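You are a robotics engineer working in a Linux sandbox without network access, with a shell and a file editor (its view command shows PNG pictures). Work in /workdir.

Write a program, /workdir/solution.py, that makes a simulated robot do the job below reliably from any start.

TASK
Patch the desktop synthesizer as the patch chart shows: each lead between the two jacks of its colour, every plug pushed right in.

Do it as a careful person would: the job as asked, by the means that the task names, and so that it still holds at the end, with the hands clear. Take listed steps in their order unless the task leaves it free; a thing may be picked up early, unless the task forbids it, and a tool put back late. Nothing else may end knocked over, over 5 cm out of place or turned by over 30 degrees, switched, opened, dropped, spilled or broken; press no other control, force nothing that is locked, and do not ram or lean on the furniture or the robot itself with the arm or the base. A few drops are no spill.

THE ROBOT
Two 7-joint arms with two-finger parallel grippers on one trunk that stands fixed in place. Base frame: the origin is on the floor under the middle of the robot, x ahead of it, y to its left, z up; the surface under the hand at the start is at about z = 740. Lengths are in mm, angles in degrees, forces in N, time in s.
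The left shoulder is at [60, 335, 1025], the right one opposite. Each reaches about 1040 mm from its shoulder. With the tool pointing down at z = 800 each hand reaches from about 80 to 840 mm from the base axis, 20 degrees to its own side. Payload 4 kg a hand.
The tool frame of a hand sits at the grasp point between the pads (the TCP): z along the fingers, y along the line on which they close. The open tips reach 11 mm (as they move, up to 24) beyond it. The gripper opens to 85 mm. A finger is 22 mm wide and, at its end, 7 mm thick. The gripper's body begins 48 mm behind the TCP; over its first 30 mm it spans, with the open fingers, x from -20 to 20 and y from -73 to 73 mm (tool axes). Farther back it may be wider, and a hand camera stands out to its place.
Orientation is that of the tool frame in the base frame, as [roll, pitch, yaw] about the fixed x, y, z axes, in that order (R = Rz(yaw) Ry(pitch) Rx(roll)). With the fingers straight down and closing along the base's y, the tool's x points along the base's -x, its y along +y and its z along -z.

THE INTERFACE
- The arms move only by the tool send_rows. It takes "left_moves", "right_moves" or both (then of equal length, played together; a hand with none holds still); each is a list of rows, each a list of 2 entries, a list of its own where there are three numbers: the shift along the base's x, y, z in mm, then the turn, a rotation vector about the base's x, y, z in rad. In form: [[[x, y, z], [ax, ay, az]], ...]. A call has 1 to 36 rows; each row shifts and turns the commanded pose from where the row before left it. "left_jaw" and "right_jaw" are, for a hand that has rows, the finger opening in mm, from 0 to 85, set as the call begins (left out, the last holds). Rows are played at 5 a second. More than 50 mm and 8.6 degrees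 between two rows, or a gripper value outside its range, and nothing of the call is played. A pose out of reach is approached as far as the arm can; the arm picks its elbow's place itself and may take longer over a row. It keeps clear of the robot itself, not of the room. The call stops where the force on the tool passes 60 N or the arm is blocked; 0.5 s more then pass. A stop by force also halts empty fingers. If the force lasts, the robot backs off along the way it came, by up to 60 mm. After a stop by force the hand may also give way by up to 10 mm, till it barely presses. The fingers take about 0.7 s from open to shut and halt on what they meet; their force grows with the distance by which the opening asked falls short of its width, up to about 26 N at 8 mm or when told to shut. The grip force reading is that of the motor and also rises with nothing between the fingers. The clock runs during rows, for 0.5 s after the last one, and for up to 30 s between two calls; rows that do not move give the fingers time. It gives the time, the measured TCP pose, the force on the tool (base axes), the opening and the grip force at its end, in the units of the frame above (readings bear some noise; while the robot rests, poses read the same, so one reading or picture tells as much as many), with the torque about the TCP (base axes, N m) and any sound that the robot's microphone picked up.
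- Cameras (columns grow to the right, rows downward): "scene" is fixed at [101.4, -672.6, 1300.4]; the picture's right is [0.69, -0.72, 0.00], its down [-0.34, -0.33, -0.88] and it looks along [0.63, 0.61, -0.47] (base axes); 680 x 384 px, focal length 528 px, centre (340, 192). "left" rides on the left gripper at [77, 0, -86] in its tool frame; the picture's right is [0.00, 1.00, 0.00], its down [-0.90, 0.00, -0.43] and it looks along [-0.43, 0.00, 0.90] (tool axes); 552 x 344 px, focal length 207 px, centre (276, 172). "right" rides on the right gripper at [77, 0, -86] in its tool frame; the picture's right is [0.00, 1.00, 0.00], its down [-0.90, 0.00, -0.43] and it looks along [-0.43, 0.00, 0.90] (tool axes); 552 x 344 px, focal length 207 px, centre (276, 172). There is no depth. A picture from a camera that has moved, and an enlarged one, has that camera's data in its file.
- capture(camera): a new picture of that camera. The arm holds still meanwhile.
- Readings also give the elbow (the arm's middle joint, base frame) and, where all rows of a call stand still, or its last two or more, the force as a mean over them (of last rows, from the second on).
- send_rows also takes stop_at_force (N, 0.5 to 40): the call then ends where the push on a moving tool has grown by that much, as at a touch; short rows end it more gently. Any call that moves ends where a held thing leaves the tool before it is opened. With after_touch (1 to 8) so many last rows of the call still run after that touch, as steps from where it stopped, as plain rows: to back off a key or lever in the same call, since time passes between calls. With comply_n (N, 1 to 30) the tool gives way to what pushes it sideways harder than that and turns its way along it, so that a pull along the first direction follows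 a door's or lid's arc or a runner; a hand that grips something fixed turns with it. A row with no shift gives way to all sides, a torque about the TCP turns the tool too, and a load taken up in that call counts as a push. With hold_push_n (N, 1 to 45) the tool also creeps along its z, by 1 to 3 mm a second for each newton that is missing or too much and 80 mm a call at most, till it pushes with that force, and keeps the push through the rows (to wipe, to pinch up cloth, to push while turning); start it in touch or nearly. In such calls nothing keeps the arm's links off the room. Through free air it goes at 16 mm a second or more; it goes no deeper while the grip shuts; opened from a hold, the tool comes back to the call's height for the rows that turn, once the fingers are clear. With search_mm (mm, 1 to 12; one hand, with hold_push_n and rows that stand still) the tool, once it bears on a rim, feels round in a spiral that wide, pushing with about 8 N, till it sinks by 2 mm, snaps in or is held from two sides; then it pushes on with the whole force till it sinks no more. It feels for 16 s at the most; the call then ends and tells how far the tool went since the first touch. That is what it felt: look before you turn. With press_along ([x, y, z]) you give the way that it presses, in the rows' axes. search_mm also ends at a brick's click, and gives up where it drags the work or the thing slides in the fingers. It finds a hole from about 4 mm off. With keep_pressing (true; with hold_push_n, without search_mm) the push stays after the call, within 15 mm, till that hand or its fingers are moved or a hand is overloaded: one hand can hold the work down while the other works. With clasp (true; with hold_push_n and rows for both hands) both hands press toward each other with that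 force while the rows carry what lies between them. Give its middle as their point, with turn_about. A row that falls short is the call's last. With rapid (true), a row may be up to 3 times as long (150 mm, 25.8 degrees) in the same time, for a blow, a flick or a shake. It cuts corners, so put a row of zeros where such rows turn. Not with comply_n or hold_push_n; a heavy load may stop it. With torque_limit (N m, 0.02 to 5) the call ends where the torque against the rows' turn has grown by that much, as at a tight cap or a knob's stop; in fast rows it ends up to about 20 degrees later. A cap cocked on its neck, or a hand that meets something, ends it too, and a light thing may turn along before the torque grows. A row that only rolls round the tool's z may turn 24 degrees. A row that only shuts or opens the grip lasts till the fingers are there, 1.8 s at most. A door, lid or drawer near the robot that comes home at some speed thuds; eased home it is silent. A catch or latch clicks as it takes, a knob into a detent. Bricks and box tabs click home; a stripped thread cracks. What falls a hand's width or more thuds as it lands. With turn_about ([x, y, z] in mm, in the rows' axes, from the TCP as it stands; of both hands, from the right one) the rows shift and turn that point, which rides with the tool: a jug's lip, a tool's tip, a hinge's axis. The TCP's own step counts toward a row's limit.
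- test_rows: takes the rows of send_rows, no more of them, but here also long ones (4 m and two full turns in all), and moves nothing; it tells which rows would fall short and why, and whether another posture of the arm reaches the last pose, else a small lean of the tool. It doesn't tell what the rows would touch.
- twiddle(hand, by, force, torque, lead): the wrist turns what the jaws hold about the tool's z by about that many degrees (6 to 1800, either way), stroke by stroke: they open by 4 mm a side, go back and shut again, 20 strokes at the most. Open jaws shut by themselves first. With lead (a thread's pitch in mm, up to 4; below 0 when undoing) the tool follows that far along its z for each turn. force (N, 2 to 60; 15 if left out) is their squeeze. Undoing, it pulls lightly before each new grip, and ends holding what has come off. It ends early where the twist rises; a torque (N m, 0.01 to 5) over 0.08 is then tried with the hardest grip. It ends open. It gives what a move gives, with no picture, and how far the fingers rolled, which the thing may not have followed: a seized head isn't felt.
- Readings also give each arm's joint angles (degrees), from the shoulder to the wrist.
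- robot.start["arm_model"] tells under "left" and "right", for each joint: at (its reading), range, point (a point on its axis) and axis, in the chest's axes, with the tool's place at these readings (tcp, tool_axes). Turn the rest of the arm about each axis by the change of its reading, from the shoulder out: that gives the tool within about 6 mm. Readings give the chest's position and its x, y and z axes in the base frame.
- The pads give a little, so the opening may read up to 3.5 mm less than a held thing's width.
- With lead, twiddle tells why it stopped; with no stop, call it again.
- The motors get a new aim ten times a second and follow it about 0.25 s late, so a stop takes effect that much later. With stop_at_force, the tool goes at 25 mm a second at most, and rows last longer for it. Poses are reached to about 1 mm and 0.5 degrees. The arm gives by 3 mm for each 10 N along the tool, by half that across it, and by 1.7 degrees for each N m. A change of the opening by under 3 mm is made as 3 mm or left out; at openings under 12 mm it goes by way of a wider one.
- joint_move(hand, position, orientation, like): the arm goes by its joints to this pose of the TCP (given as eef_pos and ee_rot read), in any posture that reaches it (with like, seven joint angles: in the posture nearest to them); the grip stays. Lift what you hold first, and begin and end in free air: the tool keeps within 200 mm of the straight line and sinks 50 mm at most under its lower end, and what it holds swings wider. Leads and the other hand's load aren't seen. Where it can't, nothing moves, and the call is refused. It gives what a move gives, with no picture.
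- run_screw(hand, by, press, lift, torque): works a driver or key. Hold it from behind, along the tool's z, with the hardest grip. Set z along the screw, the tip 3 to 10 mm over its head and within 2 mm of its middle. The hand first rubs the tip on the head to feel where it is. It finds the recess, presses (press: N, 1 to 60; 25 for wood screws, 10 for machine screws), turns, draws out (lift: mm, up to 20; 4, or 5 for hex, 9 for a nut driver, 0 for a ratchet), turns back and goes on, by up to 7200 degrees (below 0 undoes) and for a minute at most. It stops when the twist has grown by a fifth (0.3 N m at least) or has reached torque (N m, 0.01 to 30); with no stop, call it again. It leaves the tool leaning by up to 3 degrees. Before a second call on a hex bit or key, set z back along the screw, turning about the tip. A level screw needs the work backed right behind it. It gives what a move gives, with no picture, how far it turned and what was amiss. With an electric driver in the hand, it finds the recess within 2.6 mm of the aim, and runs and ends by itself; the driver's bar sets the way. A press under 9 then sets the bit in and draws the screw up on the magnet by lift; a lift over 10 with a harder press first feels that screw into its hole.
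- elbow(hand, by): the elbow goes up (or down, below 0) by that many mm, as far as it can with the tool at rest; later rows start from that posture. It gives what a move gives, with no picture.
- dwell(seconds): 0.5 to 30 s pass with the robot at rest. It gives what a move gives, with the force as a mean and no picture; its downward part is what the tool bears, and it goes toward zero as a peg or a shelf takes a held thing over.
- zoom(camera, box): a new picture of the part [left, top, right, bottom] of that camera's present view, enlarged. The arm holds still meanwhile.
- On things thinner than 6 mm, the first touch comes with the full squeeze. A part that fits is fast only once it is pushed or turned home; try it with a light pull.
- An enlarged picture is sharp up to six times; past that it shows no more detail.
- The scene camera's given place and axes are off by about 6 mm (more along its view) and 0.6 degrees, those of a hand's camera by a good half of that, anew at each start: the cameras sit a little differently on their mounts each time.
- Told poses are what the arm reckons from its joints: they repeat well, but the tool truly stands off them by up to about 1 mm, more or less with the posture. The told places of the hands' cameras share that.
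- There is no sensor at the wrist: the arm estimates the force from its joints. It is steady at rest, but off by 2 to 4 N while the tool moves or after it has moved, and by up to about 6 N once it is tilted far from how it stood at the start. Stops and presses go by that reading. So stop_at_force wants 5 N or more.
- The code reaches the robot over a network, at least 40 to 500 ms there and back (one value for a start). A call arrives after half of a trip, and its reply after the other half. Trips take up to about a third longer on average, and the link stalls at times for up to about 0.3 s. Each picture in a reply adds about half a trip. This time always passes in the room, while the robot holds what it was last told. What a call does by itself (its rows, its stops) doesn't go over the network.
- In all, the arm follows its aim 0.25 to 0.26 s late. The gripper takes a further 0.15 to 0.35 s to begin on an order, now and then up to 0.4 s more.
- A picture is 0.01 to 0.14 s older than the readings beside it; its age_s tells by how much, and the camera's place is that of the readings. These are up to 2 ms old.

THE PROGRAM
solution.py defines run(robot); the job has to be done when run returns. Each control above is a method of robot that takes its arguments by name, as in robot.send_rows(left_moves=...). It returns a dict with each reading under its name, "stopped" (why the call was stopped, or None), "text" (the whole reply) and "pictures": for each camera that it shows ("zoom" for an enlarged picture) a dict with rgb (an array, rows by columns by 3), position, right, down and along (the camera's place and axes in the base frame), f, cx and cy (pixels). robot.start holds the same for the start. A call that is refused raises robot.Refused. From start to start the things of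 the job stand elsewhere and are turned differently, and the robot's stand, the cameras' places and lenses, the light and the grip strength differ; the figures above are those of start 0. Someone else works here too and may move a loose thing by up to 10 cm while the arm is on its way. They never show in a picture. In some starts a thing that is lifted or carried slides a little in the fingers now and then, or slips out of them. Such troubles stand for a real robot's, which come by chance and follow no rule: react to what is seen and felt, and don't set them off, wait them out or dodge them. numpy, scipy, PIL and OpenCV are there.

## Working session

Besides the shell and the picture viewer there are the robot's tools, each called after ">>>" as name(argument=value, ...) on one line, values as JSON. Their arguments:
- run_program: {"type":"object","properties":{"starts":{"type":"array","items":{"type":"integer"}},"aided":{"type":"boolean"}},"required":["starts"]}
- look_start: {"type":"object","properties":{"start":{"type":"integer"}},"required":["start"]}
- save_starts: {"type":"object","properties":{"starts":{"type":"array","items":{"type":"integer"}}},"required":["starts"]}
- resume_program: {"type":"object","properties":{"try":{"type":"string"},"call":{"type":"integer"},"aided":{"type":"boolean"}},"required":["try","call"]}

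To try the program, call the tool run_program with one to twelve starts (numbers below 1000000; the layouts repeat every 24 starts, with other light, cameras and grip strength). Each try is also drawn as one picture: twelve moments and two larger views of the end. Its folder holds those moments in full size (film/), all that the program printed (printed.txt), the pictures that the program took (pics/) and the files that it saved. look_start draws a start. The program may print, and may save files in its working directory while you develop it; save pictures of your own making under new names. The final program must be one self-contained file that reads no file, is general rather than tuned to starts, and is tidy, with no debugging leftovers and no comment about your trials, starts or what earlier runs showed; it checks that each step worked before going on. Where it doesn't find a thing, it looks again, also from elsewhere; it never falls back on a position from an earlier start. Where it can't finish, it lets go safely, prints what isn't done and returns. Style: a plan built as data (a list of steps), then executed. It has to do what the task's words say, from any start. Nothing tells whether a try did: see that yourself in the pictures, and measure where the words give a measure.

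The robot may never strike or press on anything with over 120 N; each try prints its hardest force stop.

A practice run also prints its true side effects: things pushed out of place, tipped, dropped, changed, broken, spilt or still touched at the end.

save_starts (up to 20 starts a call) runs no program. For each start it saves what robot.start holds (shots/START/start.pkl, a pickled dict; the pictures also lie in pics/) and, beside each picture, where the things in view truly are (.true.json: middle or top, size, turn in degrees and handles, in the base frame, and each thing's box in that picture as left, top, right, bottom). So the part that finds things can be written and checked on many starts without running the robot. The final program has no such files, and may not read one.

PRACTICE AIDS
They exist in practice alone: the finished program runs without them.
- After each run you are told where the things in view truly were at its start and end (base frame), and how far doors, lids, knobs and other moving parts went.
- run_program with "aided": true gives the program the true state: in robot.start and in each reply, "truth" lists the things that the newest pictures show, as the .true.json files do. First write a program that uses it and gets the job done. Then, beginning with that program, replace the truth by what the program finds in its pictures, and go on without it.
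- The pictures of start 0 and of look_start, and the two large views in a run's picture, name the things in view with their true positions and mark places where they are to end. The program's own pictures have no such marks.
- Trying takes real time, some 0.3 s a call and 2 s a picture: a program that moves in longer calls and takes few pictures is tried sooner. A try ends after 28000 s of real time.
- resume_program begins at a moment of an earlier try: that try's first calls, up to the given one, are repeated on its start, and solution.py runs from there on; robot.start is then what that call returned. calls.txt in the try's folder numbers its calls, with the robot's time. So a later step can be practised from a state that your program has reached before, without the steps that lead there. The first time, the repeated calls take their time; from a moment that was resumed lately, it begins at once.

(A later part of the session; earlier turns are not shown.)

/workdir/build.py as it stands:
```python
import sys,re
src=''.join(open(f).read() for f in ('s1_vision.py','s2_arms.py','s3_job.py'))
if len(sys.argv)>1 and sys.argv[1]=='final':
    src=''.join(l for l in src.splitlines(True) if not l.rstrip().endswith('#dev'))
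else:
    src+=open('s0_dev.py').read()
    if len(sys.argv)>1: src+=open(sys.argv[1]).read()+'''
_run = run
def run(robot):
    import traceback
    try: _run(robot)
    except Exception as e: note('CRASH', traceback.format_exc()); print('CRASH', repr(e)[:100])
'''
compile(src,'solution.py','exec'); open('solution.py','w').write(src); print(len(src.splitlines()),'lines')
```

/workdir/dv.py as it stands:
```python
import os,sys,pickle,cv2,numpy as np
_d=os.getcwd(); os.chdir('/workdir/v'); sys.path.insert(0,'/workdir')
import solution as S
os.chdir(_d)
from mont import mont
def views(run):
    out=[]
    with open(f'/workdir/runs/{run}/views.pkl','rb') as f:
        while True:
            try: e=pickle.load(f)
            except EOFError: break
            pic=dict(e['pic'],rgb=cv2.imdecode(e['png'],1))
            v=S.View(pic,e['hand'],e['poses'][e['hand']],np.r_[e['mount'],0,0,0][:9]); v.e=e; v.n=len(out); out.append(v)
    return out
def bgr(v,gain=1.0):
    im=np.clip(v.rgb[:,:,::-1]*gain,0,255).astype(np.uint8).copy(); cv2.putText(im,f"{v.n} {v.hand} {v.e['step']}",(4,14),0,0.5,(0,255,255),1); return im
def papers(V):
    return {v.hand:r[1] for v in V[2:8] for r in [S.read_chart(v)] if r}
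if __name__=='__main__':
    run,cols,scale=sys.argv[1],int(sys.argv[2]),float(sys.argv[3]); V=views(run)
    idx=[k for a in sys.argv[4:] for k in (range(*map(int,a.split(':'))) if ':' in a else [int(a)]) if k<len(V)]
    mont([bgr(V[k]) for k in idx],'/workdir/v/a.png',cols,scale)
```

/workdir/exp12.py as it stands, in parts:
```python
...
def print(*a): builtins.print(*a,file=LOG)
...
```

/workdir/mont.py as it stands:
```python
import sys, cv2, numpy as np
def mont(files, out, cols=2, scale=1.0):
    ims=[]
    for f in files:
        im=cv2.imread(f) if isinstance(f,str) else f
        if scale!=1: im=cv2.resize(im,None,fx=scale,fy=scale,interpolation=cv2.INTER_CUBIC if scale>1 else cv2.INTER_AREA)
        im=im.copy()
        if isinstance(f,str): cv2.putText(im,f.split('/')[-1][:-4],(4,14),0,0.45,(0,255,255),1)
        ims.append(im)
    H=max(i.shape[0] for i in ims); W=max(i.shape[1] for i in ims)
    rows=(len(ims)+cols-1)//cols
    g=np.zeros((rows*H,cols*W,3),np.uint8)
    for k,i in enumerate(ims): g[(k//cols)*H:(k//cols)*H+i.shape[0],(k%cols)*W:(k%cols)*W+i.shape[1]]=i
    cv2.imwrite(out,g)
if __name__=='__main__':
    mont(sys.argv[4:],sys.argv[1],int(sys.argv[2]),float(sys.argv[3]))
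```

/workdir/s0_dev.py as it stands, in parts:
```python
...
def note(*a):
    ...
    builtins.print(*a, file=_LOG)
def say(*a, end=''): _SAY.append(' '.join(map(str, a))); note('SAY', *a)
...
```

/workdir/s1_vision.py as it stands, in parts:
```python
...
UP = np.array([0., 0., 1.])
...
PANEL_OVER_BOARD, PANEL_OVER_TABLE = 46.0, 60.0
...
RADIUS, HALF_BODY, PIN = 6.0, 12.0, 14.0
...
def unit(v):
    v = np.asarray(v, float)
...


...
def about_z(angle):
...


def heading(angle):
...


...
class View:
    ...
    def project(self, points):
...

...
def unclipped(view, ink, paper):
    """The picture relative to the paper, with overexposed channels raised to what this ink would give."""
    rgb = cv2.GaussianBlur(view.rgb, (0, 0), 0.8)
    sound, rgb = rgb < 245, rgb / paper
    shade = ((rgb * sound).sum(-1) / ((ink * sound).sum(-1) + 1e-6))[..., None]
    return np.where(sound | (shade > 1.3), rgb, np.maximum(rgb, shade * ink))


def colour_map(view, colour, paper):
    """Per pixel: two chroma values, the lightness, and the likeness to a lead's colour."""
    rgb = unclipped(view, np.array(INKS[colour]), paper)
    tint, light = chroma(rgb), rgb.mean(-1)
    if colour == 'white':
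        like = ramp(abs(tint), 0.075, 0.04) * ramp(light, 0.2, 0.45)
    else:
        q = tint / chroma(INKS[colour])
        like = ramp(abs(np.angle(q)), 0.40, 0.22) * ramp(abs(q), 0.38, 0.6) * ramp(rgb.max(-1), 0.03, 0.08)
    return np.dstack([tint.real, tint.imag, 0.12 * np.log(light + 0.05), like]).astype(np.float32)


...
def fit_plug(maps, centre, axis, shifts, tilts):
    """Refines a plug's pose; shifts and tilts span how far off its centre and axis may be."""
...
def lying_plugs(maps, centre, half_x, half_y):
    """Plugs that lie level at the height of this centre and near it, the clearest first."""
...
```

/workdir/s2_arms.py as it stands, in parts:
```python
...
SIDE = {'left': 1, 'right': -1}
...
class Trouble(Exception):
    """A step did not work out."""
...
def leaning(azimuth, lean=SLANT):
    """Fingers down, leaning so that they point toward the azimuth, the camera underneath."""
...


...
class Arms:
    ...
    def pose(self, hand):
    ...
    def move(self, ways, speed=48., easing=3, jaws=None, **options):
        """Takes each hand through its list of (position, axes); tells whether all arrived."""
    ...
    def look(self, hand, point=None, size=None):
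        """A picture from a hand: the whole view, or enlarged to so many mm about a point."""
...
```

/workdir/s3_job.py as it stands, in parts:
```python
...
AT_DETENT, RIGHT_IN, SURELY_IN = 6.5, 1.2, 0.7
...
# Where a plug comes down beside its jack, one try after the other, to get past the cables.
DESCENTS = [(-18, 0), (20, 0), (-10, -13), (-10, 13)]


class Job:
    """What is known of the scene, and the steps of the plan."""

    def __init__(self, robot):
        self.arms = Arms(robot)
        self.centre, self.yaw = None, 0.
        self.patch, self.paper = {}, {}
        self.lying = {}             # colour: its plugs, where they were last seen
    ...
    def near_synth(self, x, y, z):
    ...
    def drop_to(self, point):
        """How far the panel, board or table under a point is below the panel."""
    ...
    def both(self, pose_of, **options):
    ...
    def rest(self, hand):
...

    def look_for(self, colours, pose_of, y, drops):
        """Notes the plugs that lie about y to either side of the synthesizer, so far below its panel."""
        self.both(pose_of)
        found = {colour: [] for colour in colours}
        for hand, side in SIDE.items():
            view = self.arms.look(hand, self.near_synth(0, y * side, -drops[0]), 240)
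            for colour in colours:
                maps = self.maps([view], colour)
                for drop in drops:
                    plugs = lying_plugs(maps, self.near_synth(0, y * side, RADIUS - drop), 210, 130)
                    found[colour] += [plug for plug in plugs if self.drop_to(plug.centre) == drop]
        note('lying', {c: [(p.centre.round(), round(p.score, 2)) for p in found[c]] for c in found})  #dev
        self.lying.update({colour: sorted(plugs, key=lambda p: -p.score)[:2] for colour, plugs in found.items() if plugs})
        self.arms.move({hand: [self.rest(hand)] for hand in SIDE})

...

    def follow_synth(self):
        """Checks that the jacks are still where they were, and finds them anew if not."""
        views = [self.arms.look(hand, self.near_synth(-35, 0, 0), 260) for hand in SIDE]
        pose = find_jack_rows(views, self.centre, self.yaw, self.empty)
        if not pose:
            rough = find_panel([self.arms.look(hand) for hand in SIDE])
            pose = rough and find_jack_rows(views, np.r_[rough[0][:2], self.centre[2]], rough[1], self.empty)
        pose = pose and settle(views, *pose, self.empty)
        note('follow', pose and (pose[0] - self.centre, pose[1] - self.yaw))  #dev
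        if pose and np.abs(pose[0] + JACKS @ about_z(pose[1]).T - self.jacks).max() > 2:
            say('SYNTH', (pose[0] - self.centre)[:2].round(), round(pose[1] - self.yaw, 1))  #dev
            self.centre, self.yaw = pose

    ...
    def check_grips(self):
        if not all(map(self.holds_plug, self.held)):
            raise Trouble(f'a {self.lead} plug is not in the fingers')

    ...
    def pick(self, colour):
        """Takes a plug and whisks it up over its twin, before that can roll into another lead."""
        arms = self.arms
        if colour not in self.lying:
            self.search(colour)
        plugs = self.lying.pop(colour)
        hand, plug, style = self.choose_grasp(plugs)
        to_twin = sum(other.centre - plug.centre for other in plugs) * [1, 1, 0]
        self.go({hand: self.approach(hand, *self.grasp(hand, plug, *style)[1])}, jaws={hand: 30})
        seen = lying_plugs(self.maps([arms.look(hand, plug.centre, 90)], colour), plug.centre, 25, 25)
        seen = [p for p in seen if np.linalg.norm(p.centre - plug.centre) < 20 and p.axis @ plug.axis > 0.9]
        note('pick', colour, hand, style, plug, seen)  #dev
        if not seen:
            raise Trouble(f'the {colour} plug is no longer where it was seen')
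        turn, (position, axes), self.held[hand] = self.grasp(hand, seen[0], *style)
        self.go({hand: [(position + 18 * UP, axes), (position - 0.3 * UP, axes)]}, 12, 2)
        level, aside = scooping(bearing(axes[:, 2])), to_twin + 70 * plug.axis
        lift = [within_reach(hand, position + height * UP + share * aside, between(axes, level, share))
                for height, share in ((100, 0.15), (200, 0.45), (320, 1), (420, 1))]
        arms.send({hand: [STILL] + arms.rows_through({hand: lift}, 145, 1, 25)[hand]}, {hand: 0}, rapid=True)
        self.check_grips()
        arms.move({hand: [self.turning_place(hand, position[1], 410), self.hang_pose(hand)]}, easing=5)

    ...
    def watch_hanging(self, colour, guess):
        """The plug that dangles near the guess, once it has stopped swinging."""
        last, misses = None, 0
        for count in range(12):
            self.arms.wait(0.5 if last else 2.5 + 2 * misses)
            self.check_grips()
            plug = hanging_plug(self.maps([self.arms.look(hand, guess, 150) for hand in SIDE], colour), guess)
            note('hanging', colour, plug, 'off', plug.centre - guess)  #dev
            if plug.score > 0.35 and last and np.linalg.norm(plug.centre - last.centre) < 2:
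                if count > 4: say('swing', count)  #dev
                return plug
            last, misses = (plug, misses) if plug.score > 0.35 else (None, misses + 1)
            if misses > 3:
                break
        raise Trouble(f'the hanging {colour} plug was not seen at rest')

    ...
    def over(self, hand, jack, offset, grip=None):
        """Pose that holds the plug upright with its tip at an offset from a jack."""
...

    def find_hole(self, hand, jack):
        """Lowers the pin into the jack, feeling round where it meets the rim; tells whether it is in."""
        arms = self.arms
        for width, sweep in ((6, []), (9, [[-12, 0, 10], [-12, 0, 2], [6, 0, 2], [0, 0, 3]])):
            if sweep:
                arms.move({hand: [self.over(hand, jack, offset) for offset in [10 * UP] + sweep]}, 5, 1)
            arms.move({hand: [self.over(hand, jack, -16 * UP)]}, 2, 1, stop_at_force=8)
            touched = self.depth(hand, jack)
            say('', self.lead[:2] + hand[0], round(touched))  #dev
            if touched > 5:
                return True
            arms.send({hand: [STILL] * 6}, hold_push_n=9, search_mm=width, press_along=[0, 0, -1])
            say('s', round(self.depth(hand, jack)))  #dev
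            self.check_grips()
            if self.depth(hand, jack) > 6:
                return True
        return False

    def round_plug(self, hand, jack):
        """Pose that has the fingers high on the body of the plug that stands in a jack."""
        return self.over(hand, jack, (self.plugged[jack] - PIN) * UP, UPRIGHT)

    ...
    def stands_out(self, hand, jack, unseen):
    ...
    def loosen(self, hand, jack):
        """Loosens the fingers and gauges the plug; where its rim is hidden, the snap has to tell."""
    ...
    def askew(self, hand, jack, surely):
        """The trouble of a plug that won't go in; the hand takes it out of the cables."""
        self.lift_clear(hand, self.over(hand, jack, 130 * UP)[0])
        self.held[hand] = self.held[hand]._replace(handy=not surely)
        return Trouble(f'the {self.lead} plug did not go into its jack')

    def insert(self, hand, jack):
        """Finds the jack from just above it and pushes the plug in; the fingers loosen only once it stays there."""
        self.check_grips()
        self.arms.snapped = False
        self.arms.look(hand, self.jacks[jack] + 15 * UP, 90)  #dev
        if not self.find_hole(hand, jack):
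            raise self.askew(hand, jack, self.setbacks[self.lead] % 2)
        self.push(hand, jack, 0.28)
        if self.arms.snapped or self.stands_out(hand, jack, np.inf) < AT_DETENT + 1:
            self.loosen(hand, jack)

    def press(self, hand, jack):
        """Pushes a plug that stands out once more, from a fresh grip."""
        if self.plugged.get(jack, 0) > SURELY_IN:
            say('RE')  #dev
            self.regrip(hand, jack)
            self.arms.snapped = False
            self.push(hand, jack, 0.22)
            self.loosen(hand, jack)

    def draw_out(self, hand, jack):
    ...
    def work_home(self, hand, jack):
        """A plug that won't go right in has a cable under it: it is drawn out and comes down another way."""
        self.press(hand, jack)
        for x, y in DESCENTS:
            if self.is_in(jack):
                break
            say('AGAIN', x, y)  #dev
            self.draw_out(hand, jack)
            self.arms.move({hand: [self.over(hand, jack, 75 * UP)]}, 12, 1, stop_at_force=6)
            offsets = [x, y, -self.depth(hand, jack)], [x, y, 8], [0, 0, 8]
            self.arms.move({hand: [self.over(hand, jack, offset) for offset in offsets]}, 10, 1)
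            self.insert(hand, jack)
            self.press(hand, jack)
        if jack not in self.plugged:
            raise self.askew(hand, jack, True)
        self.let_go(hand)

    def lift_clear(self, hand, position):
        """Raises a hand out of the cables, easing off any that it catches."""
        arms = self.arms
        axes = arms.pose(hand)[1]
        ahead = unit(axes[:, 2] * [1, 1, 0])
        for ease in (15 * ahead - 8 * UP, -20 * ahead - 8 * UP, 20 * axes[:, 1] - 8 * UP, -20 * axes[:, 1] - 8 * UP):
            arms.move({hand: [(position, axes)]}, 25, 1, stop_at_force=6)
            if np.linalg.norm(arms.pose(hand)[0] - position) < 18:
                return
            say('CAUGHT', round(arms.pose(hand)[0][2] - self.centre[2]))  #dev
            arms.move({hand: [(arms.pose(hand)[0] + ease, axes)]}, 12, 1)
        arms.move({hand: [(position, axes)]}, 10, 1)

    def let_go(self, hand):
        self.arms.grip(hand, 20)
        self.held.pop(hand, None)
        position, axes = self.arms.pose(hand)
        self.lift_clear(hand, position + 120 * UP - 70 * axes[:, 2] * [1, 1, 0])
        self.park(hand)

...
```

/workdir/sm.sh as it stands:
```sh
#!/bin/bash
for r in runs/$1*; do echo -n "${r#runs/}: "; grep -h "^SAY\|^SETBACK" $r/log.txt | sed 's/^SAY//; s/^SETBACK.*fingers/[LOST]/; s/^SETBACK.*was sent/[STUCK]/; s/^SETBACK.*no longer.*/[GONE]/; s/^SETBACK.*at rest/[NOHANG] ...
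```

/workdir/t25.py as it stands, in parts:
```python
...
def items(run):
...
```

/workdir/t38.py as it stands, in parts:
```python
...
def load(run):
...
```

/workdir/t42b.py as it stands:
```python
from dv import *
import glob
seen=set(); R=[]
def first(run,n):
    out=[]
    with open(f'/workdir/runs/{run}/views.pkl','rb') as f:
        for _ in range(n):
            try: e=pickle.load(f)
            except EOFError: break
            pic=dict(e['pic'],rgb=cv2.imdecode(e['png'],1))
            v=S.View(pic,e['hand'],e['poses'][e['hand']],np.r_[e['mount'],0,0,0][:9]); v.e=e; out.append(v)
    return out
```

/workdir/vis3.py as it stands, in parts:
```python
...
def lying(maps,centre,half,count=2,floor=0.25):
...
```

```bash
cd /workdir && python3 dv.py 050_start198 2 0.9 119 120 && ls runs/050_start198 runs/050_start198/film | head -40; grep -h "CAUGHT" runs/04[3-9]*/log.txt runs/050*/log.txt | wc -l; for f in runs/04[3-9]*/log.txt runs/050*/log.txt; do awk -v f=$f '/^=====/{s=$0} /CAUGHT/{print f, s, $3}' $f; done | sed 's/runs.//; s/.log.txt =====//' | tr '\n' ';'
```

```text
runs/050_start198:
calls.txt
film
film.png
log.txt
pics
printed.txt
solution.py
states.pkl
views.pkl

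runs/050_start198/film:
00_0s.png
01_48s.png
02_73s.png
03_114s.png
04_173s.png
05_216s.png
06_304s.png
07_378s.png
08_531s.png
09_736s.png
10_819s.png
11_964s.png
11
049_start122 plug_in white 3 69;049_start122 plug_in white 10 9;050_start170 plug_in pink 13 32;050_start170 inspect 9;050_start198 plug_in orange 17 75;050_start198 plug_in orange 17 80;050_start198 plug_in orange 17 73;050_start198 plug_in orange 17 70;050_start198 inspect 9;050_start218 plug_in green 14 83;050_start218 inspect 9;
```

View /workdir/v/a.png

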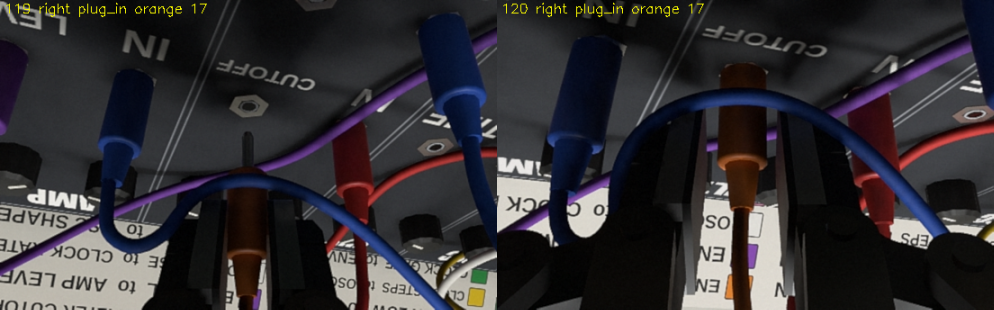

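```bash
cd /workdir && grep -n "pic 11[0-9] \|=====" runs/050_start198/log.txt | sed -n '/11[0-9] /,$p' | head -22 | cut -c1-60 | tr '\n' ';'; python3 dv.py 050_start198 2 0.9 113:117
```

```text
592:  pic 110 left real 2349;597:===== catch orange;600:  pic 111 left real 2384;601:  pic 112 right real 2385;603:  pic 113 left real 2388;604:  pic 114 right real 2388;608:===== make_ready orange;612:  pic 115 left real 2400;613:  pic 116 right real 2401;616:===== plug_in orange 4;620:  pic 117 left real 2414;628:  pic 118 left real 2445;633:===== plug_in orange 17;636:  pic 119 right real 2468;667:===== inspect;702:===== reseat yellow 12;723:===== inspect;755:===== unplug pink 13;766:===== catch pink;778:===== make_ready pink;786:===== plug_in pink 9;813:===== plug_in pink 13;
```

View /workdir/v/a.png

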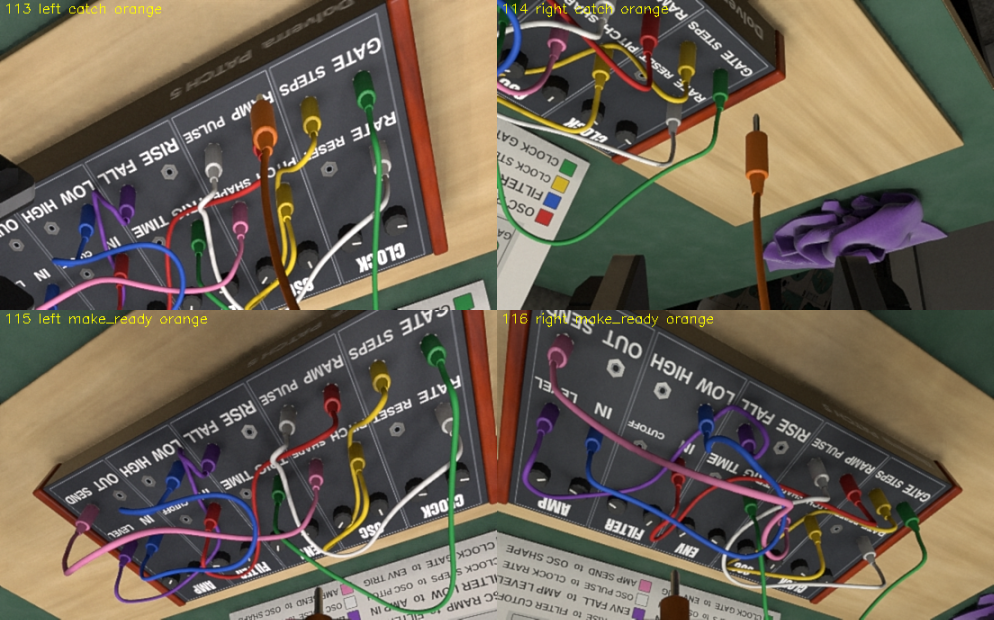

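```bash
cd /workdir && sed -n '/===== pick orange/,$p' runs/050_start137/log.txt | grep -v '^   t \|!!\|^call' | cut -c1-330 | head -48; grep -m1 "^lying" runs/050_start137/log.txt | cut -c1-900; ls runs/050_start137/film
```

```text
===== pick orange
  pic 123 left real 1971
pick orange left (False, 35.0) Plug(centre=array([797.48, 351.73, 760.6 ]), axis=array([-0.01, -1.  ,  0.  ]), score=0.46379073420439093) []
SETBACK the orange plug is no longer where it was seen
===== pick orange
  pic 124 left real 1981
  pic 125 right real 1986
lying {'orange': []}
  pic 126 left real 1995
  pic 127 right real 1999
lying {'orange': [(array([813., 307., 761.]), 0.46), (array([764., 308., 761.]), 0.41), (array([726., 311., 761.]), 0.4), (array([708., 311., 761.]), 0.37), (array([751., 310., 761.]), 0.36), (array([777., 296., 807.]), 0.54), (array([694., 298., 807.]), 0.47), (array([736., 298., 807.]), 0.46), (array([704., 300., 807.]), 0.42)
  pic 128 left real 2011
pick orange left (False, 35.0) Plug(centre=array([776.83, 296.43, 806.6 ]), axis=array([ 1.  , -0.01,  0.  ]), score=0.5411872917787157) [Plug(centre=array([777.02, 296.7 , 806.6 ]), axis=array([ 1.  , -0.03,  0.  ]), score=0.41041312197308294)]
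SETBACK a orange plug is not in the fingers
===== pick orange
  pic 129 left real 2039
  pic 130 right real 2043
lying {'orange': [(array([601., 288., 761.]), 0.3), (array([589., -51., 761.]), 0.32)]}
  pic 131 right real 2056
pick orange right (False, 35.0) Plug(centre=array([588.64, -51.08, 760.6 ]), axis=array([ 0.46, -0.89,  0.  ]), score=0.3186446232960061) []
SETBACK the orange plug is no longer where it was seen
===== pick orange
  pic 132 left real 2067
  pic 133 right real 2071
lying {'orange': [(array([602., 288., 761.]), 0.31)]}
  pic 134 left real 2087
pick orange left (False, 35.0) Plug(centre=array([601.89, 288.02, 760.6 ]), axis=array([0.5 , 0.86, 0.  ]), score=0.31286535037184526) []
SETBACK the orange plug is no longer where it was seen
===== pick orange
  pic 135 left real 2100
  pic 136 right real 2104
lying {'orange': [(array([602., 289., 761.]), 0.33), (array([588., -50., 761.]), 0.3)]}
  pic 137 left real 2118
pick orange left (False, 35.0) Plug(centre=array([602.25, 288.67, 760.6 ]), axis=array([0.57, 0.82, 0.  ]), score=0.3310201452393176) []
SETBACK the orange plug is no longer where it was seen
===== pick orange
  pic 138 left real 2129
  pic 139 right real 2133
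lying {'orange': [(array([587., -50., 761.]), 0.31)]}
  pic 140 right real 2147
pick orange right (False, 35.0) Plug(centre=array([586.86, -49.74, 760.6 ]), axis=array([ 0.33, -0.94,  0.  ]), score=0.3130357845191062) []
SETBACK the orange plug is no longer where it was seen
===== pick pink
  pic 141 left real 2160
  pic 142 right real 2162
lying {'pink': []}
  pic 143 left real 2170
  pic 144 right real 2171
lying {'green': [(array([570., 360., 761.]), 0.49), (array([607., 359., 761.]), 0.47)], 'yellow': [(array([797., 352., 761.]), 0.39), (array([ 781., -127.,  761.]), 0.73), (array([ 818., -129.,  761.]), 0.72)], 'red': [(array([603., 280., 761.]), 0.62), (array([ 629., -122.,  761.]), 0.8), (array([ 667., -123.,  761.]), 0.79), (array([591., -40., 761.]), 0.46)], 'white': [(array([ 552., -119.,  761.]), 0.68), (array([ 590., -120.,  761.]), 0.64), (array([ 784., -263.,  761.]), 0.34), (array([ 547., -186.,  761.]), 0.33)], 'orange': [(array([797., 352., 761.]), 0.46), (array([836., 351., 761.]), 0.44)], 'purple': [(array([ 743., -126.,  761.]), 0.79), (array([ 705., -124.,  761.]), 0.78)], 'blue': [(array([759., 353., 761.]), 0.57), (array([721., 354., 761.]), 0.53)], 'pink': []}
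00_0s.png
01_49s.png
02_85s.png
03_122s.png
04_182s.png
05_263s.png
06_376s.png
07_544s.png
08_750s.png
09_882s.png
10_1033s.png
11_1178s.png
```

```bash
cd /workdir && sed -n '/===== pick green/,$p' runs/050_start160/log.txt | grep -v '^   t \|!!\|^call' | cut -c1-300 | head -40; ls runs/050_start160/film; python3 - <<'E'
import cv2,glob,numpy as np
ims=[cv2.imread(sorted(glob.glob(f'runs/050_start{s}/film/*'))[-1]) for s in (137,160)]
print(ims[0].shape)
cv2.imwrite('v/a.png',np.vstack(ims))
E
```

```text
===== pick green
  pic 77 left real 2792
pick green left (False, 35.0) Plug(centre=array([605.57, 254.62, 761.13]), axis=array([-0.01, -1.  ,  0.  ]), score=0.7812834908564885) []
SETBACK the green plug is no longer where it was seen
===== pick pink
  pic 78 left real 2853
pick pink left (False, 35.0) Plug(centre=array([681.27, 253.74, 761.13]), axis=array([-0.01, -1.  ,  0.  ]), score=0.6381873687108357) []
SETBACK the pink plug is no longer where it was seen
===== pick blue
  pic 79 left real 2922
pick blue left (False, 35.0) Plug(centre=array([757.53, 254.39, 761.13]), axis=array([ 0.01, -1.  ,  0.  ]), score=0.8641904058059056) []
SETBACK the blue plug is no longer where it was seen
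===== pick orange
  pic 80 left real 2984
pick orange left (False, 35.0) Plug(centre=array([795.79, 254.45, 761.13]), axis=array([ 0.01, -1.  ,  0.  ]), score=0.7850271636247634) []
SETBACK the orange plug is no longer where it was seen
===== pick green
  pic 81 left real 3039
  pic 82 right real 3044
lying {'green': []}
  pic 83 left real 3076
  pic 84 right real 3080
lying {'green': []}
  pic 85 left real 3103
  pic 86 right real 3106
lying {'green': []}
SETBACK the green lead was not found
===== pick green
  pic 87 left real 3150
  pic 88 right real 3154
lying {'green': []}
  pic 89 left real 3190
  pic 90 right real 3194
lying {'green': []}
  pic 91 left real 3223
  pic 92 right real 3227
lying {'green': []}
SETBACK the green lead was not found
===== pick orange
  pic 93 left real 3279
00_0s.png
01_27s.png
02_59s.png
03_91s.png
04_119s.png
05_153s.png
06_195s.png
07_258s.png
08_318s.png
09_415s.png
10_520s.png
11_624s.png
(400, 640, 3)
```

View /workdir/v/a.png

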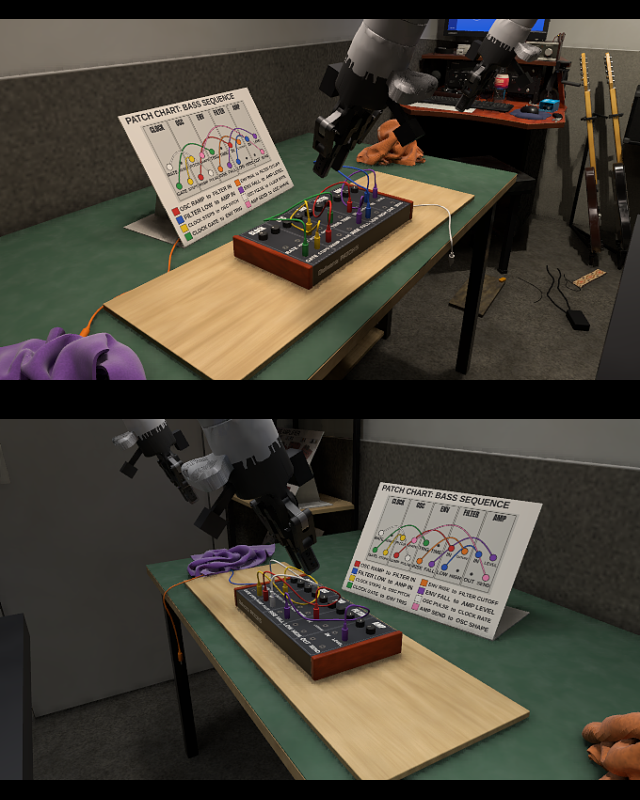

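```bash
cd /workdir && cat dv.py | head -30; cat t43.py; python3 dv.py 050_start137 2 0.9 14 15; sed -n '/===== pick green/,/===== pick orange/p' runs/050_start137/log.txt | grep "=====\|^pick\|pic " | cut -c1-60 | tr '\n' ';'; grep -m1 "^chart" runs/050_start137/log.txt | cut -c1-400
```

```text
import os,sys,pickle,cv2,numpy as np
_d=os.getcwd(); os.chdir('/workdir/v'); sys.path.insert(0,'/workdir')
import solution as S
os.chdir(_d)
from mont import mont
def views(run):
    out=[]
    with open(f'/workdir/runs/{run}/views.pkl','rb') as f:
        while True:
            try: e=pickle.load(f)
            except EOFError: break
            pic=dict(e['pic'],rgb=cv2.imdecode(e['png'],1))
            v=S.View(pic,e['hand'],e['poses'][e['hand']],np.r_[e['mount'],0,0,0][:9]); v.e=e; v.n=len(out); out.append(v)
    return out
def bgr(v,gain=1.0):
    im=np.clip(v.rgb[:,:,::-1]*gain,0,255).astype(np.uint8).copy(); cv2.putText(im,f"{v.n} {v.hand} {v.e['step']}",(4,14),0,0.5,(0,255,255),1); return im
def papers(V):
    return {v.hand:r[1] for v in V[2:8] for r in [S.read_chart(v)] if r}
if __name__=='__main__':
    run,cols,scale=sys.argv[1],int(sys.argv[2]),float(sys.argv[3]); V=views(run)
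    idx=[k for a in sys.argv[4:] for k in (range(*map(int,a.split(':'))) if ':' in a else [int(a)]) if k<len(V)]
    mont([bgr(V[k]) for k in idx],'/workdir/v/a.png',cols,scale)
from t42b import *
import importlib.util,sys
seen=set(); out=[]
for d in sorted(glob.glob('runs/0[23]*_start*'))[::-1]:
    s=int(d.split('start')[1])
    if s in seen or not os.path.exists(d+'/views.pkl'): continue
    V=first(d[5:],16)
    L=[v for v in V if v.e.get('step')=='find_leads']
    if len(L)<2 or V[0].e.get('step')!='find_synth': continue
    seen.add(s)
    if len(seen)%int(sys.argv[1]): continue
    pose=S.find_panel(V[:2]); P={v.hand:S.paper_colour(v,*pose) for v in V[:2]}
    with open(d+'/states.pkl','rb') as f:
        for _ in range(5): n,st,*_r=pickle.load(f)
    c,yaw=st['centre'],st['yaw']; line=[]
    for col,old in st['lying'].items():
        found=[p for v in L for p in S.lying_plugs([(v,S.colour_map(v,col,P[v.hand]))],c+S.about_z(yaw)@[0,280*S.SIDE[v.hand],6-46],210,130)]
        found=sorted(found,key=lambda p:-p.score)
        ds=[min([(np.linalg.norm(p.centre-o[1]),p.score-o[3]) for p in found[:2]],default=(99,0)) for o in old]
        if len(found)!=2 or max(a for a,b in ds)>0.7 or min(b for a,b in ds)<-0.05: line.append((col,len(found),np.round(ds,2).tolist(),[round(p.score,2) for p in found]))
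    print(s,line)
===== pick green;  pic 101 left real 1300;pick green left (False, 35.0) Plug(centre=array([569.57, 359;===== catch green;  pic 102 left real 1338;  pic 103 right real 1339;  pic 104 left real 1343;  pic 105 right real 1344;===== make_ready green;  pic 106 left real 1358;  pic 107 right real 1360;===== plug_in green 0;  pic 108 left real 1369;  pic 109 left real 1390;===== plug_in green 14;  pic 110 right real 1411;  pic 111 right real 1443;===== pick blue;  pic 112 left real 1467;pick blue left (False, 35.0) Plug(centre=array([758.94, 353.;===== catch blue;  pic 113 left real 1570;  pic 114 right real 1575;  pic 115 left real 1592;  pic 116 right real 1596;===== make_ready blue;  pic 117 left real 1660;  pic 118 right real 1663;===== plug_in blue 6;  pic 119 left real 1691;  pic 120 left real 1736;===== plug_in blue 18;  pic 121 right real 1826;  pic 122 right real 1902;===== pick orange;chart None {'left': array([444.45, 422.42, 390.04]), 'right': array([202.21, 180.96, 163.05])}
```

View /workdir/v/a.png

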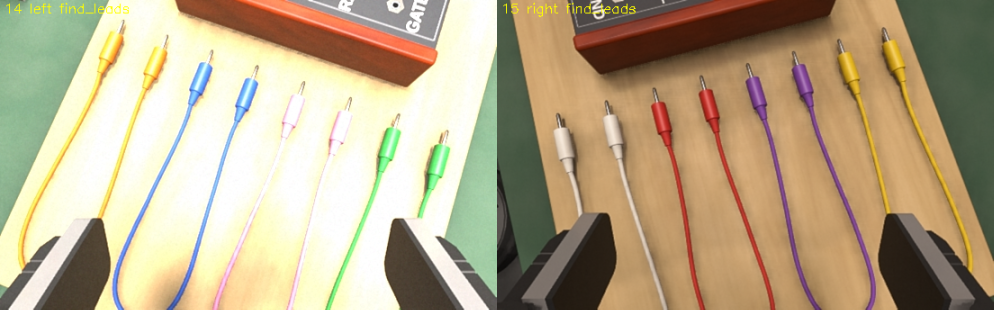

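```bash
cd /workdir && cat > t52.py <<'E'
from dv import *
np.set_printoptions(precision=2,suppress=True,linewidth=200)
V=views('050_start137'); v=V[14]; paper=np.array([444.45, 422.42, 390.04])
with open('runs/050_start137/states.pkl','rb') as f:
    for _ in range(5): n,st,*_r=pickle.load(f)
c,yaw=st['centre'],st['yaw']
m=S.colour_map(v,'pink',paper)
for x in (645.5,683.5):
    p=S.fit_plug([(v,m)],np.array([x,356.5,760.6]),np.array([0,-1.,0]),2*np.eye(3)[:2],0.15*np.array([1,0,0])); print(p)
u=v.project([645.5,356.5,760.6]).astype(int); print(v.rgb[u[1],u[0]-12:u[0]+12:2].astype(int).tolist()); print(m[u[1],u[0]-12:u[0]+12:2,3])
crop=lambda a:cv2.resize(a[70:190,290:410],None,fx=4,fy=4,interpolation=cv2.INTER_NEAREST)
cv2.imwrite('v/a.png',np.hstack([crop(bgr(v)),crop(np.repeat((m[...,3:]*255).astype(np.uint8),3,2))]))
E
python3 t52.py
```

```text
Plug(centre=array([645.77, 355.38, 760.6 ]), axis=array([ 0.01, -1.  ,  0.  ]), score=0.06613991045276633)
Plug(centre=array([684.48, 352.4 , 760.6 ]), axis=array([-0.02, -1.  ,  0.  ]), score=-0.01532316557836939)
[[253, 254, 198], [255, 238, 186], [233, 172, 173], [255, 213, 247], [255, 249, 255], [254, 252, 252], [254, 253, 252], [249, 250, 251], [255, 255, 255], [255, 253, 255], [253, 238, 247], [255, 250, 237]]
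[0.   0.   0.18 1.   0.   0.   0.   0.   0.   0.   1.   0.  ]
```

View /workdir/v/a.png

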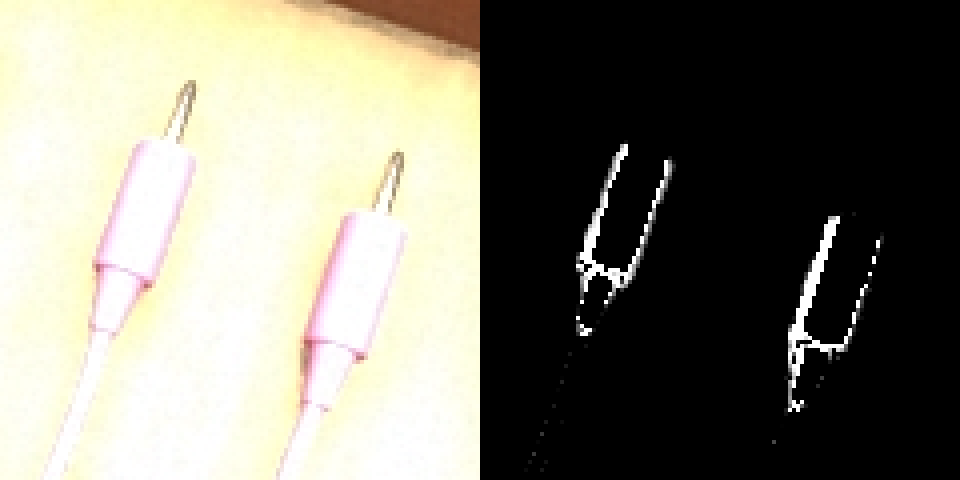

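```bash
cd /workdir && for f in s1_vision s2_arms s3_job; do cp $f.py bak_${f}_050.py; done && python3 - <<'E'
s=open('s1_vision.py').read()
old=s[s.index("    shade = ((rgb * sound)"):s.index("def colour_map")]
new='''    shade = np.where(sound.any(-1), (rgb * sound).sum(-1) / ((ink * sound).sum(-1) + 1e-6), (rgb / ink).max(-1))[..., None]
    return np.where(sound | (shade > 1.3), rgb, np.maximum(rgb, shade * ink))


'''
s=s.replace(old,new); open('s1_vision.py','w').write(s)
E
python3 build.py && cat >> t52.py <<'E'
for col in S.INKS:
    print(col,[(p.centre.round(1).tolist(),p.axis.round(2).tolist(),round(p.score,2)) for p in S.lying_plugs([(v,S.colour_map(v,col,paper))],c+S.about_z(yaw)@[0,280,-40],210,130)])
E
python3 t52.py
```

```text
1268 lines
Plug(centre=array([644.59, 356.81, 760.6 ]), axis=array([-0.05, -1.  ,  0.  ]), score=0.5856845955053964)
Plug(centre=array([682.31, 355.11, 760.6 ]), axis=array([-0.04, -1.  ,  0.  ]), score=0.5200009782115618)
[[253, 254, 198], [255, 238, 186], [233, 172, 173], [255, 213, 247], [255, 249, 255], [254, 252, 252], [254, 253, 252], [249, 250, 251], [255, 255, 255], [255, 253, 255], [253, 238, 247], [255, 250, 237]]
[0.   0.   0.18 1.   1.   1.   1.   1.   1.   1.   1.   0.  ]
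white []
green [([569.6, 359.9, 760.6], [-0.03, -1.0, 0.0], 0.49), ([607.1, 358.5, 760.6], [-0.03, -1.0, 0.0], 0.47)]
yellow [([797.4, 352.3, 760.6], [-0.0, -1.0, 0.0], 0.39)]
red [([602.8, 279.8, 760.6], [-0.98, 0.17, 0.0], 0.62)]
pink [([644.6, 356.8, 760.6], [-0.05, -1.0, 0.0], 0.59), ([682.3, 355.0, 760.6], [-0.04, -1.0, 0.0], 0.52), ([558.4, 398.4, 760.6], [0.07, 1.0, 0.0], 0.39), ([816.3, 383.6, 760.6], [0.01, -1.0, 0.0], 0.3)]
orange [([797.5, 351.7, 760.6], [-0.01, -1.0, 0.0], 0.46), ([835.7, 350.7, 760.6], [-0.02, -1.0, 0.0], 0.44)]
purple []
blue [([758.9, 353.3, 760.6], [-0.03, -1.0, 0.0], 0.57), ([721.1, 353.8, 760.6], [-0.02, -1.0, 0.0], 0.53)]
```

View /workdir/v/a.png

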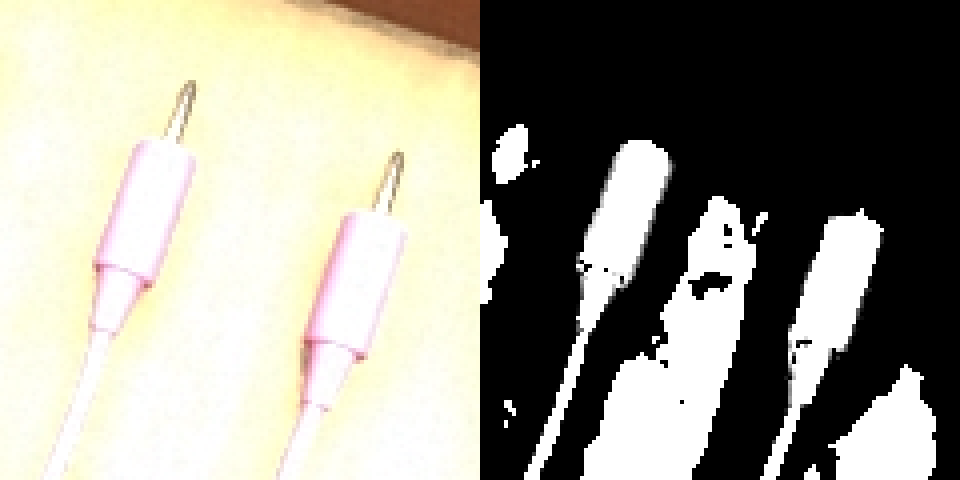

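```bash
cd /workdir && for r in 036 037 038 039 040 041 042 043 044 045 046 047 048 049 050; do ./sm.sh $r 3000 2>/dev/null; done | grep -oP "\w\w[lr] -?\d+ (s -?\d+ )?(px\S* )+(h\?|h[7-9]\.\d)\S* .{0,70}" | grep -v "^\w\w\w 1[5-7] " | head -30; for r in 045 046 047 048 049 050; do ./sm.sh $r 3000; done | grep -oP "\b\w\w[lr] \K-?\d+(?= (p|s ))" | sort -n | uniq -c | tr '\n' ';'
```

```text
bll 4 s 6 px4 px2 h? AGAIN -18 0 bll 16 px9 px6 h8.5 AGAIN 20 0 bll 15 px12 px12 h? AGAIN -
rel 0 s 6 px2 px-2 h? AGAIN -18 0 rel 17 px-2 px0 h? AGAIN 20 0 rel 16 px-2 px-1 h? AGAIN -1
      1 -2;      1 -1;     12 0;     15 1;     14 2;     10 3;      5 4;      1 5;      5 6;      7 7;     37 8;     63 9;     45 10;     19 11;      2 12;      5 15;      5 16;      2 17;
```

```bash
cd /workdir && python3 - <<'E'
s=open('s3_job.py').read()
def sub(a,b,new):
    global s
    i=s.index(a); j=s.index(b,i); s=s[:i]+new+s[j:]
def rep(a,b):
    global s
    assert s.count(a)==1,(a,s.count(a)); s=s.replace(a,b)
rep('''DESCENTS = [(-18, 0), (20, 0), (-10, -13), (-10, 13)]
''','''DESCENTS = [(-18, 0), (20, 0), (-10, -13), (-10, 13)]

# Where a pin is tried on its jack, one try after the other: the middle, then two rings round it.
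PECKS = [radius * heading(angle)
         for radius, angles in ((0, [0]), (1.4, [195, 15, 255, 135, 315, 75]), (2.7, [180, 0, 225, 135, 270, 90, 315, 45]))
         for angle in angles]

# How a hand that has caught a cable steps out from under it, one try after the other: ahead, aside.
SIDESTEPS = [(-40, 0), (-40, 0), (120, 0), (-40, 45), (0, -90)]
''')
sub('    def find_hole','    def round_plug','''    def find_hole(self, hand, jack):
        """Lowers the pin onto the jack, each time a little elsewhere, till it sinks in; tells whether it did.

        A pin that is dragged round on the nut would turn the plug in the fingers.
        """
        arms, lift, rims = self.arms, [], []
        for peck in PECKS:
            way = [*lift, peck + max(4, -self.depth(hand, jack), *(step[2] for step in lift)) * UP, peck - 20 * UP]
            arms.move({hand: [self.over(hand, jack, offset) for offset in way]}, 2, 1, stop_at_force=8)
            self.check_grips()
            depth = self.depth(hand, jack)
            say(*([] if rims else ['', self.lead[:2] + hand[0]]), round(depth))  #dev
            if arms.snapped or depth > 5 + max(min(rims, default=0), 0):
                return arms.snapped or depth < PIN
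            rims.append(depth)
            lift = [peck + (4 - min(depth, 0)) * UP]
        return False

''')
rep('''        arms, lift, rims = self.arms, [], []
        for peck in PECKS:
            way = [*lift, peck + max(4, -self.depth(hand, jack), *(step[2] for step in lift)) * UP, peck - 20 * UP]
''','''        arms, rims = self.arms, []
        for last, peck in zip([None, *PECKS], PECKS):
            way = [place + (4 - min(rims[-1], 0)) * UP for place in (last, peck)] if rims else []
            way.append(peck - 20 * UP)
''')
rep('''            lift = [peck + (4 - min(depth, 0)) * UP]
''','')
rep('''        self.lift_clear(hand, self.over(hand, jack, 130 * UP)[0])
''','''        self.draw_out(hand, jack)
        self.lift_clear(hand, self.over(hand, jack, 130 * UP)[0])
''')
rep('''        if self.arms.snapped or self.stands_out(hand, jack, np.inf) < AT_DETENT + 1:
            self.loosen(hand, jack)
''','''        if not self.arms.snapped and self.stands_out(hand, jack, np.inf) > AT_DETENT + 1:
            raise self.askew(hand, jack, True)
        self.loosen(hand, jack)
''')
rep('''        if jack not in self.plugged:
            raise self.askew(hand, jack, True)
        self.let_go(hand)
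''','''        self.let_go(hand)
''')
rep("if self.plugged.get(jack, 0) > SURELY_IN:","if self.plugged[jack] > SURELY_IN:")
sub('    def lift_clear','    def let_go','''    def lift_clear(self, hand, position):
        """Raises a hand out of the cables, stepping out from under any that it catches."""
        arms = self.arms
        axes = arms.pose(hand)[1]
        for ahead, aside in SIDESTEPS:
            start = arms.pose(hand)[0]
            arms.move({hand: [(position, axes)]}, 25, 1, stop_at_force=6)
            caught = arms.pose(hand)[0]
            if np.linalg.norm(caught - position) < 18:
                return
            say('CAUGHT', round(caught[2] - self.centre[2]))  #dev
            slack = np.r_[caught[:2], max(caught[2] - 10, start[2])]
            step = ahead * unit(axes[:, 2] * [1, 1, 0]) + aside * axes[:, 1]
            arms.move({hand: [(slack, axes), (slack + step, axes)]}, 12, 1, stop_at_force=8)
            position = position + (arms.pose(hand)[0] - caught) * [1, 1, 0]
        arms.move({hand: [(position, axes)]}, 10, 1)

''')
rep("raise Trouble(f'a {self.lead} plug is not in the fingers')","raise Trouble(f'a plug of the {self.lead} lead is not in the fingers')")
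rep('''        last, misses = None, 0
''','''        last, misses, enough = None, 0, max(0.27 - 0.05 * self.setbacks[colour], 0.12)
''')
s=s.replace('plug.score > 0.35','plug.score > enough')
sub('    def look_for','    def follow_synth','''    def behind_cheek(self, view, point):
        """Whether a red cheek of the synthesizer lies on the line of sight to a point."""
        sight = point + np.outer(np.arange(-9, 120, 3), unit(view.eye - point))
        x, y, z = ((sight - self.centre) @ about_z(self.yaw)).T
        return np.any((abs(x) < 100) & (abs(abs(y) - 184) < 12) & (z < 6))

    def look_for(self, colours, pose_of, y, drops):
        """Notes the plugs that lie about y to either side of the synthesizer, so far below its panel."""
        self.both(pose_of)
        found = {colour: [] for colour in colours}
        for hand, side in SIDE.items():
            view = self.arms.look(hand, self.near_synth(0, y * side, -drops[0]), 240)
            for colour in colours:
                maps = self.maps([view], colour)
                for drop in drops:
                    plugs = lying_plugs(maps, self.near_synth(0, y * side, RADIUS - drop), 210, 130)
                    found[colour] += [plug for plug in plugs if self.drop_to(plug.centre) == drop
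                                      and not self.behind_cheek(view, plug.centre)]
        note('lying', {c: [(p.centre.round(), round(p.score, 2)) for p in found[c]] for c in found})  #dev
        self.lying.update({colour: sorted(plugs, key=lambda p: -p.score)[:2] for colour, plugs in found.items() if plugs})
        self.arms.move({hand: [self.rest(hand)] for hand in SIDE})

    def search(self, colour):
        """Looks for a lead that isn't seen yet: beside the synthesizer, on and before it, and farther out."""
        for pose_of, y in ((self.over_leads, 280),
                           (lambda side: (self.near_synth(-50, 110 * side, 230), leaning(0, 12)), 90),
                           (lambda side: (self.near_synth(-120, 400 * side, 200), leaning(25 * side, 25)), 500)):
            if colour not in self.lying:
                self.look_for([colour], pose_of, y, [PANEL_OVER_BOARD, PANEL_OVER_TABLE, 0.])

    def find_leads(self):
        self.look_for(self.patch, self.over_leads, 280, [PANEL_OVER_BOARD])
        for colour in self.patch:
            self.search(colour)

''')
rep('''        if colour not in self.lying:
            self.search(colour)
        plugs''','''        self.search(colour)
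        if colour not in self.lying:
            self.setbacks[colour] += 2
            raise Trouble(f'the {colour} lead was not found')
        plugs''')
open('s3_job.py','w').write(s)
E
python3 build.py && sed -n '/def find_hole/,/def round_plug/p' s3_job.py && cat > t53.py <<'E'
from dv import *
for run,paper,idx in (('050_start137',{'left':np.array([444.45, 422.42, 390.04]),'right':np.array([202.21, 180.96, 163.05])},[14,15,126,127,129,130]),):
    V=views(run)
    with open(f'runs/{run}/states.pkl','rb') as f:
        for _ in range(5): n,st,*_r=pickle.load(f)
    job=S.Job.__new__(S.Job); job.centre,job.yaw=st['centre'],st['yaw']; print(job.centre,job.yaw)
    for k in idx:
        v=V[k]; y=90 if k in (126,127) else 280
        for col in ('red','orange'):
            for drop in (46,60,0):
                P=[p for p in S.lying_plugs([(v,S.colour_map(v,col,paper[v.hand]))],job.near_synth(0,y*S.SIDE[v.hand],6-drop),210,130) if job.drop_to(p.centre)==drop]
                if P: print(k,col,drop,[(((p.centre-job.centre)@S.about_z(job.yaw)).round().astype(int).tolist(),round(p.score,2),bool(job.behind_cheek(v,p.centre))) for p in P])
E
python3 t53.py
```

```text
1287 lines
    def find_hole(self, hand, jack):
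        """Lowers the pin onto the jack, each time a little elsewhere, till it sinks in; tells whether it did.

        A pin that is dragged round on the nut would turn the plug in the fingers.
        """
        arms, rims = self.arms, []
        for last, peck in zip([None, *PECKS], PECKS):
            way = [place + (4 - min(rims[-1], 0)) * UP for place in (last, peck)] if rims else []
            way.append(peck - 20 * UP)
            arms.move({hand: [self.over(hand, jack, offset) for offset in way]}, 2, 1, stop_at_force=8)
            self.check_grips()
            depth = self.depth(hand, jack)
            say(*([] if rims else ['', self.lead[:2] + hand[0]]), round(depth))  #dev
            if arms.snapped or depth > 5 + max(min(rims, default=0), 0):
                return arms.snapped or depth < PIN
            rims.append(depth)
        return False

    def round_plug(self, hand, jack):
[693.55 114.87 800.6 ] -2.0610461978995662
14 red 46 [([-97, 162, -40], 0.62, True)]
14 red 0 [([-81, 189, 6], 0.55, True)]
14 orange 46 [([95, 240, -40], 0.46, False), ([134, 241, -40], 0.44, False)]
15 red 46 [([-56, -239, -40], 0.8, False), ([-18, -239, -40], 0.79, False), ([-97, -159, -40], 0.46, True)]
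15 red 0 [([-82, -187, 6], 0.47, True)]
126 red 46 [([114, 196, -40], 0.62, True), ([-62, 196, -40], 0.49, True), ([64, 196, -40], 0.46, True), ([16, 196, -40], 0.45, True)]
126 red 0 [([77, 184, 6], 0.58, True), ([-75, 184, 6], 0.56, True), ([46, 183, 6], 0.52, True), ([-10, 183, 6], 0.51, True), ([-44, 184, 6], 0.48, True)]
126 orange 46 [([113, 197, -40], 0.46, True), ([63, 196, -40], 0.41, True), ([25, 197, -40], 0.4, True), ([8, 196, -40], 0.37, True), ([51, 197, -40], 0.36, True)]
126 orange 0 [([77, 184, 6], 0.54, True), ([-7, 184, 6], 0.47, True), ([36, 184, 6], 0.46, True), ([4, 185, 6], 0.42, True)]
127 red 46 [([1, -195, -40], 0.51, True), ([-14, -195, -40], 0.48, True), ([112, -194, -40], 0.46, True), ([95, -195, -40], 0.44, True)]
127 red 0 [([60, -184, 6], 0.57, True), ([75, -184, 6], 0.57, True), ([-22, -184, 6], 0.5, True), ([43, -184, 6], 0.46, True)]
127 orange 46 [([64, -195, -40], 0.44, True), ([112, -194, -40], 0.44, True), ([41, -195, -40], 0.42, True)]
127 orange 0 [([75, -184, 6], 0.52, True), ([15, -184, 6], 0.46, True), ([43, -184, 6], 0.45, True), ([53, -184, 6], 0.42, True)]
129 red 46 [([-96, 161, -40], 0.57, True)]
129 red 0 [([-81, 190, 6], 0.61, True)]
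129 orange 46 [([-98, 170, -40], 0.3, True)]
130 red 0 [([-80, -187, 6], 0.49, True), ([-24, -188, 6], 0.32, True)]
130 orange 46 [([-99, -170, -40], 0.32, True)]
```

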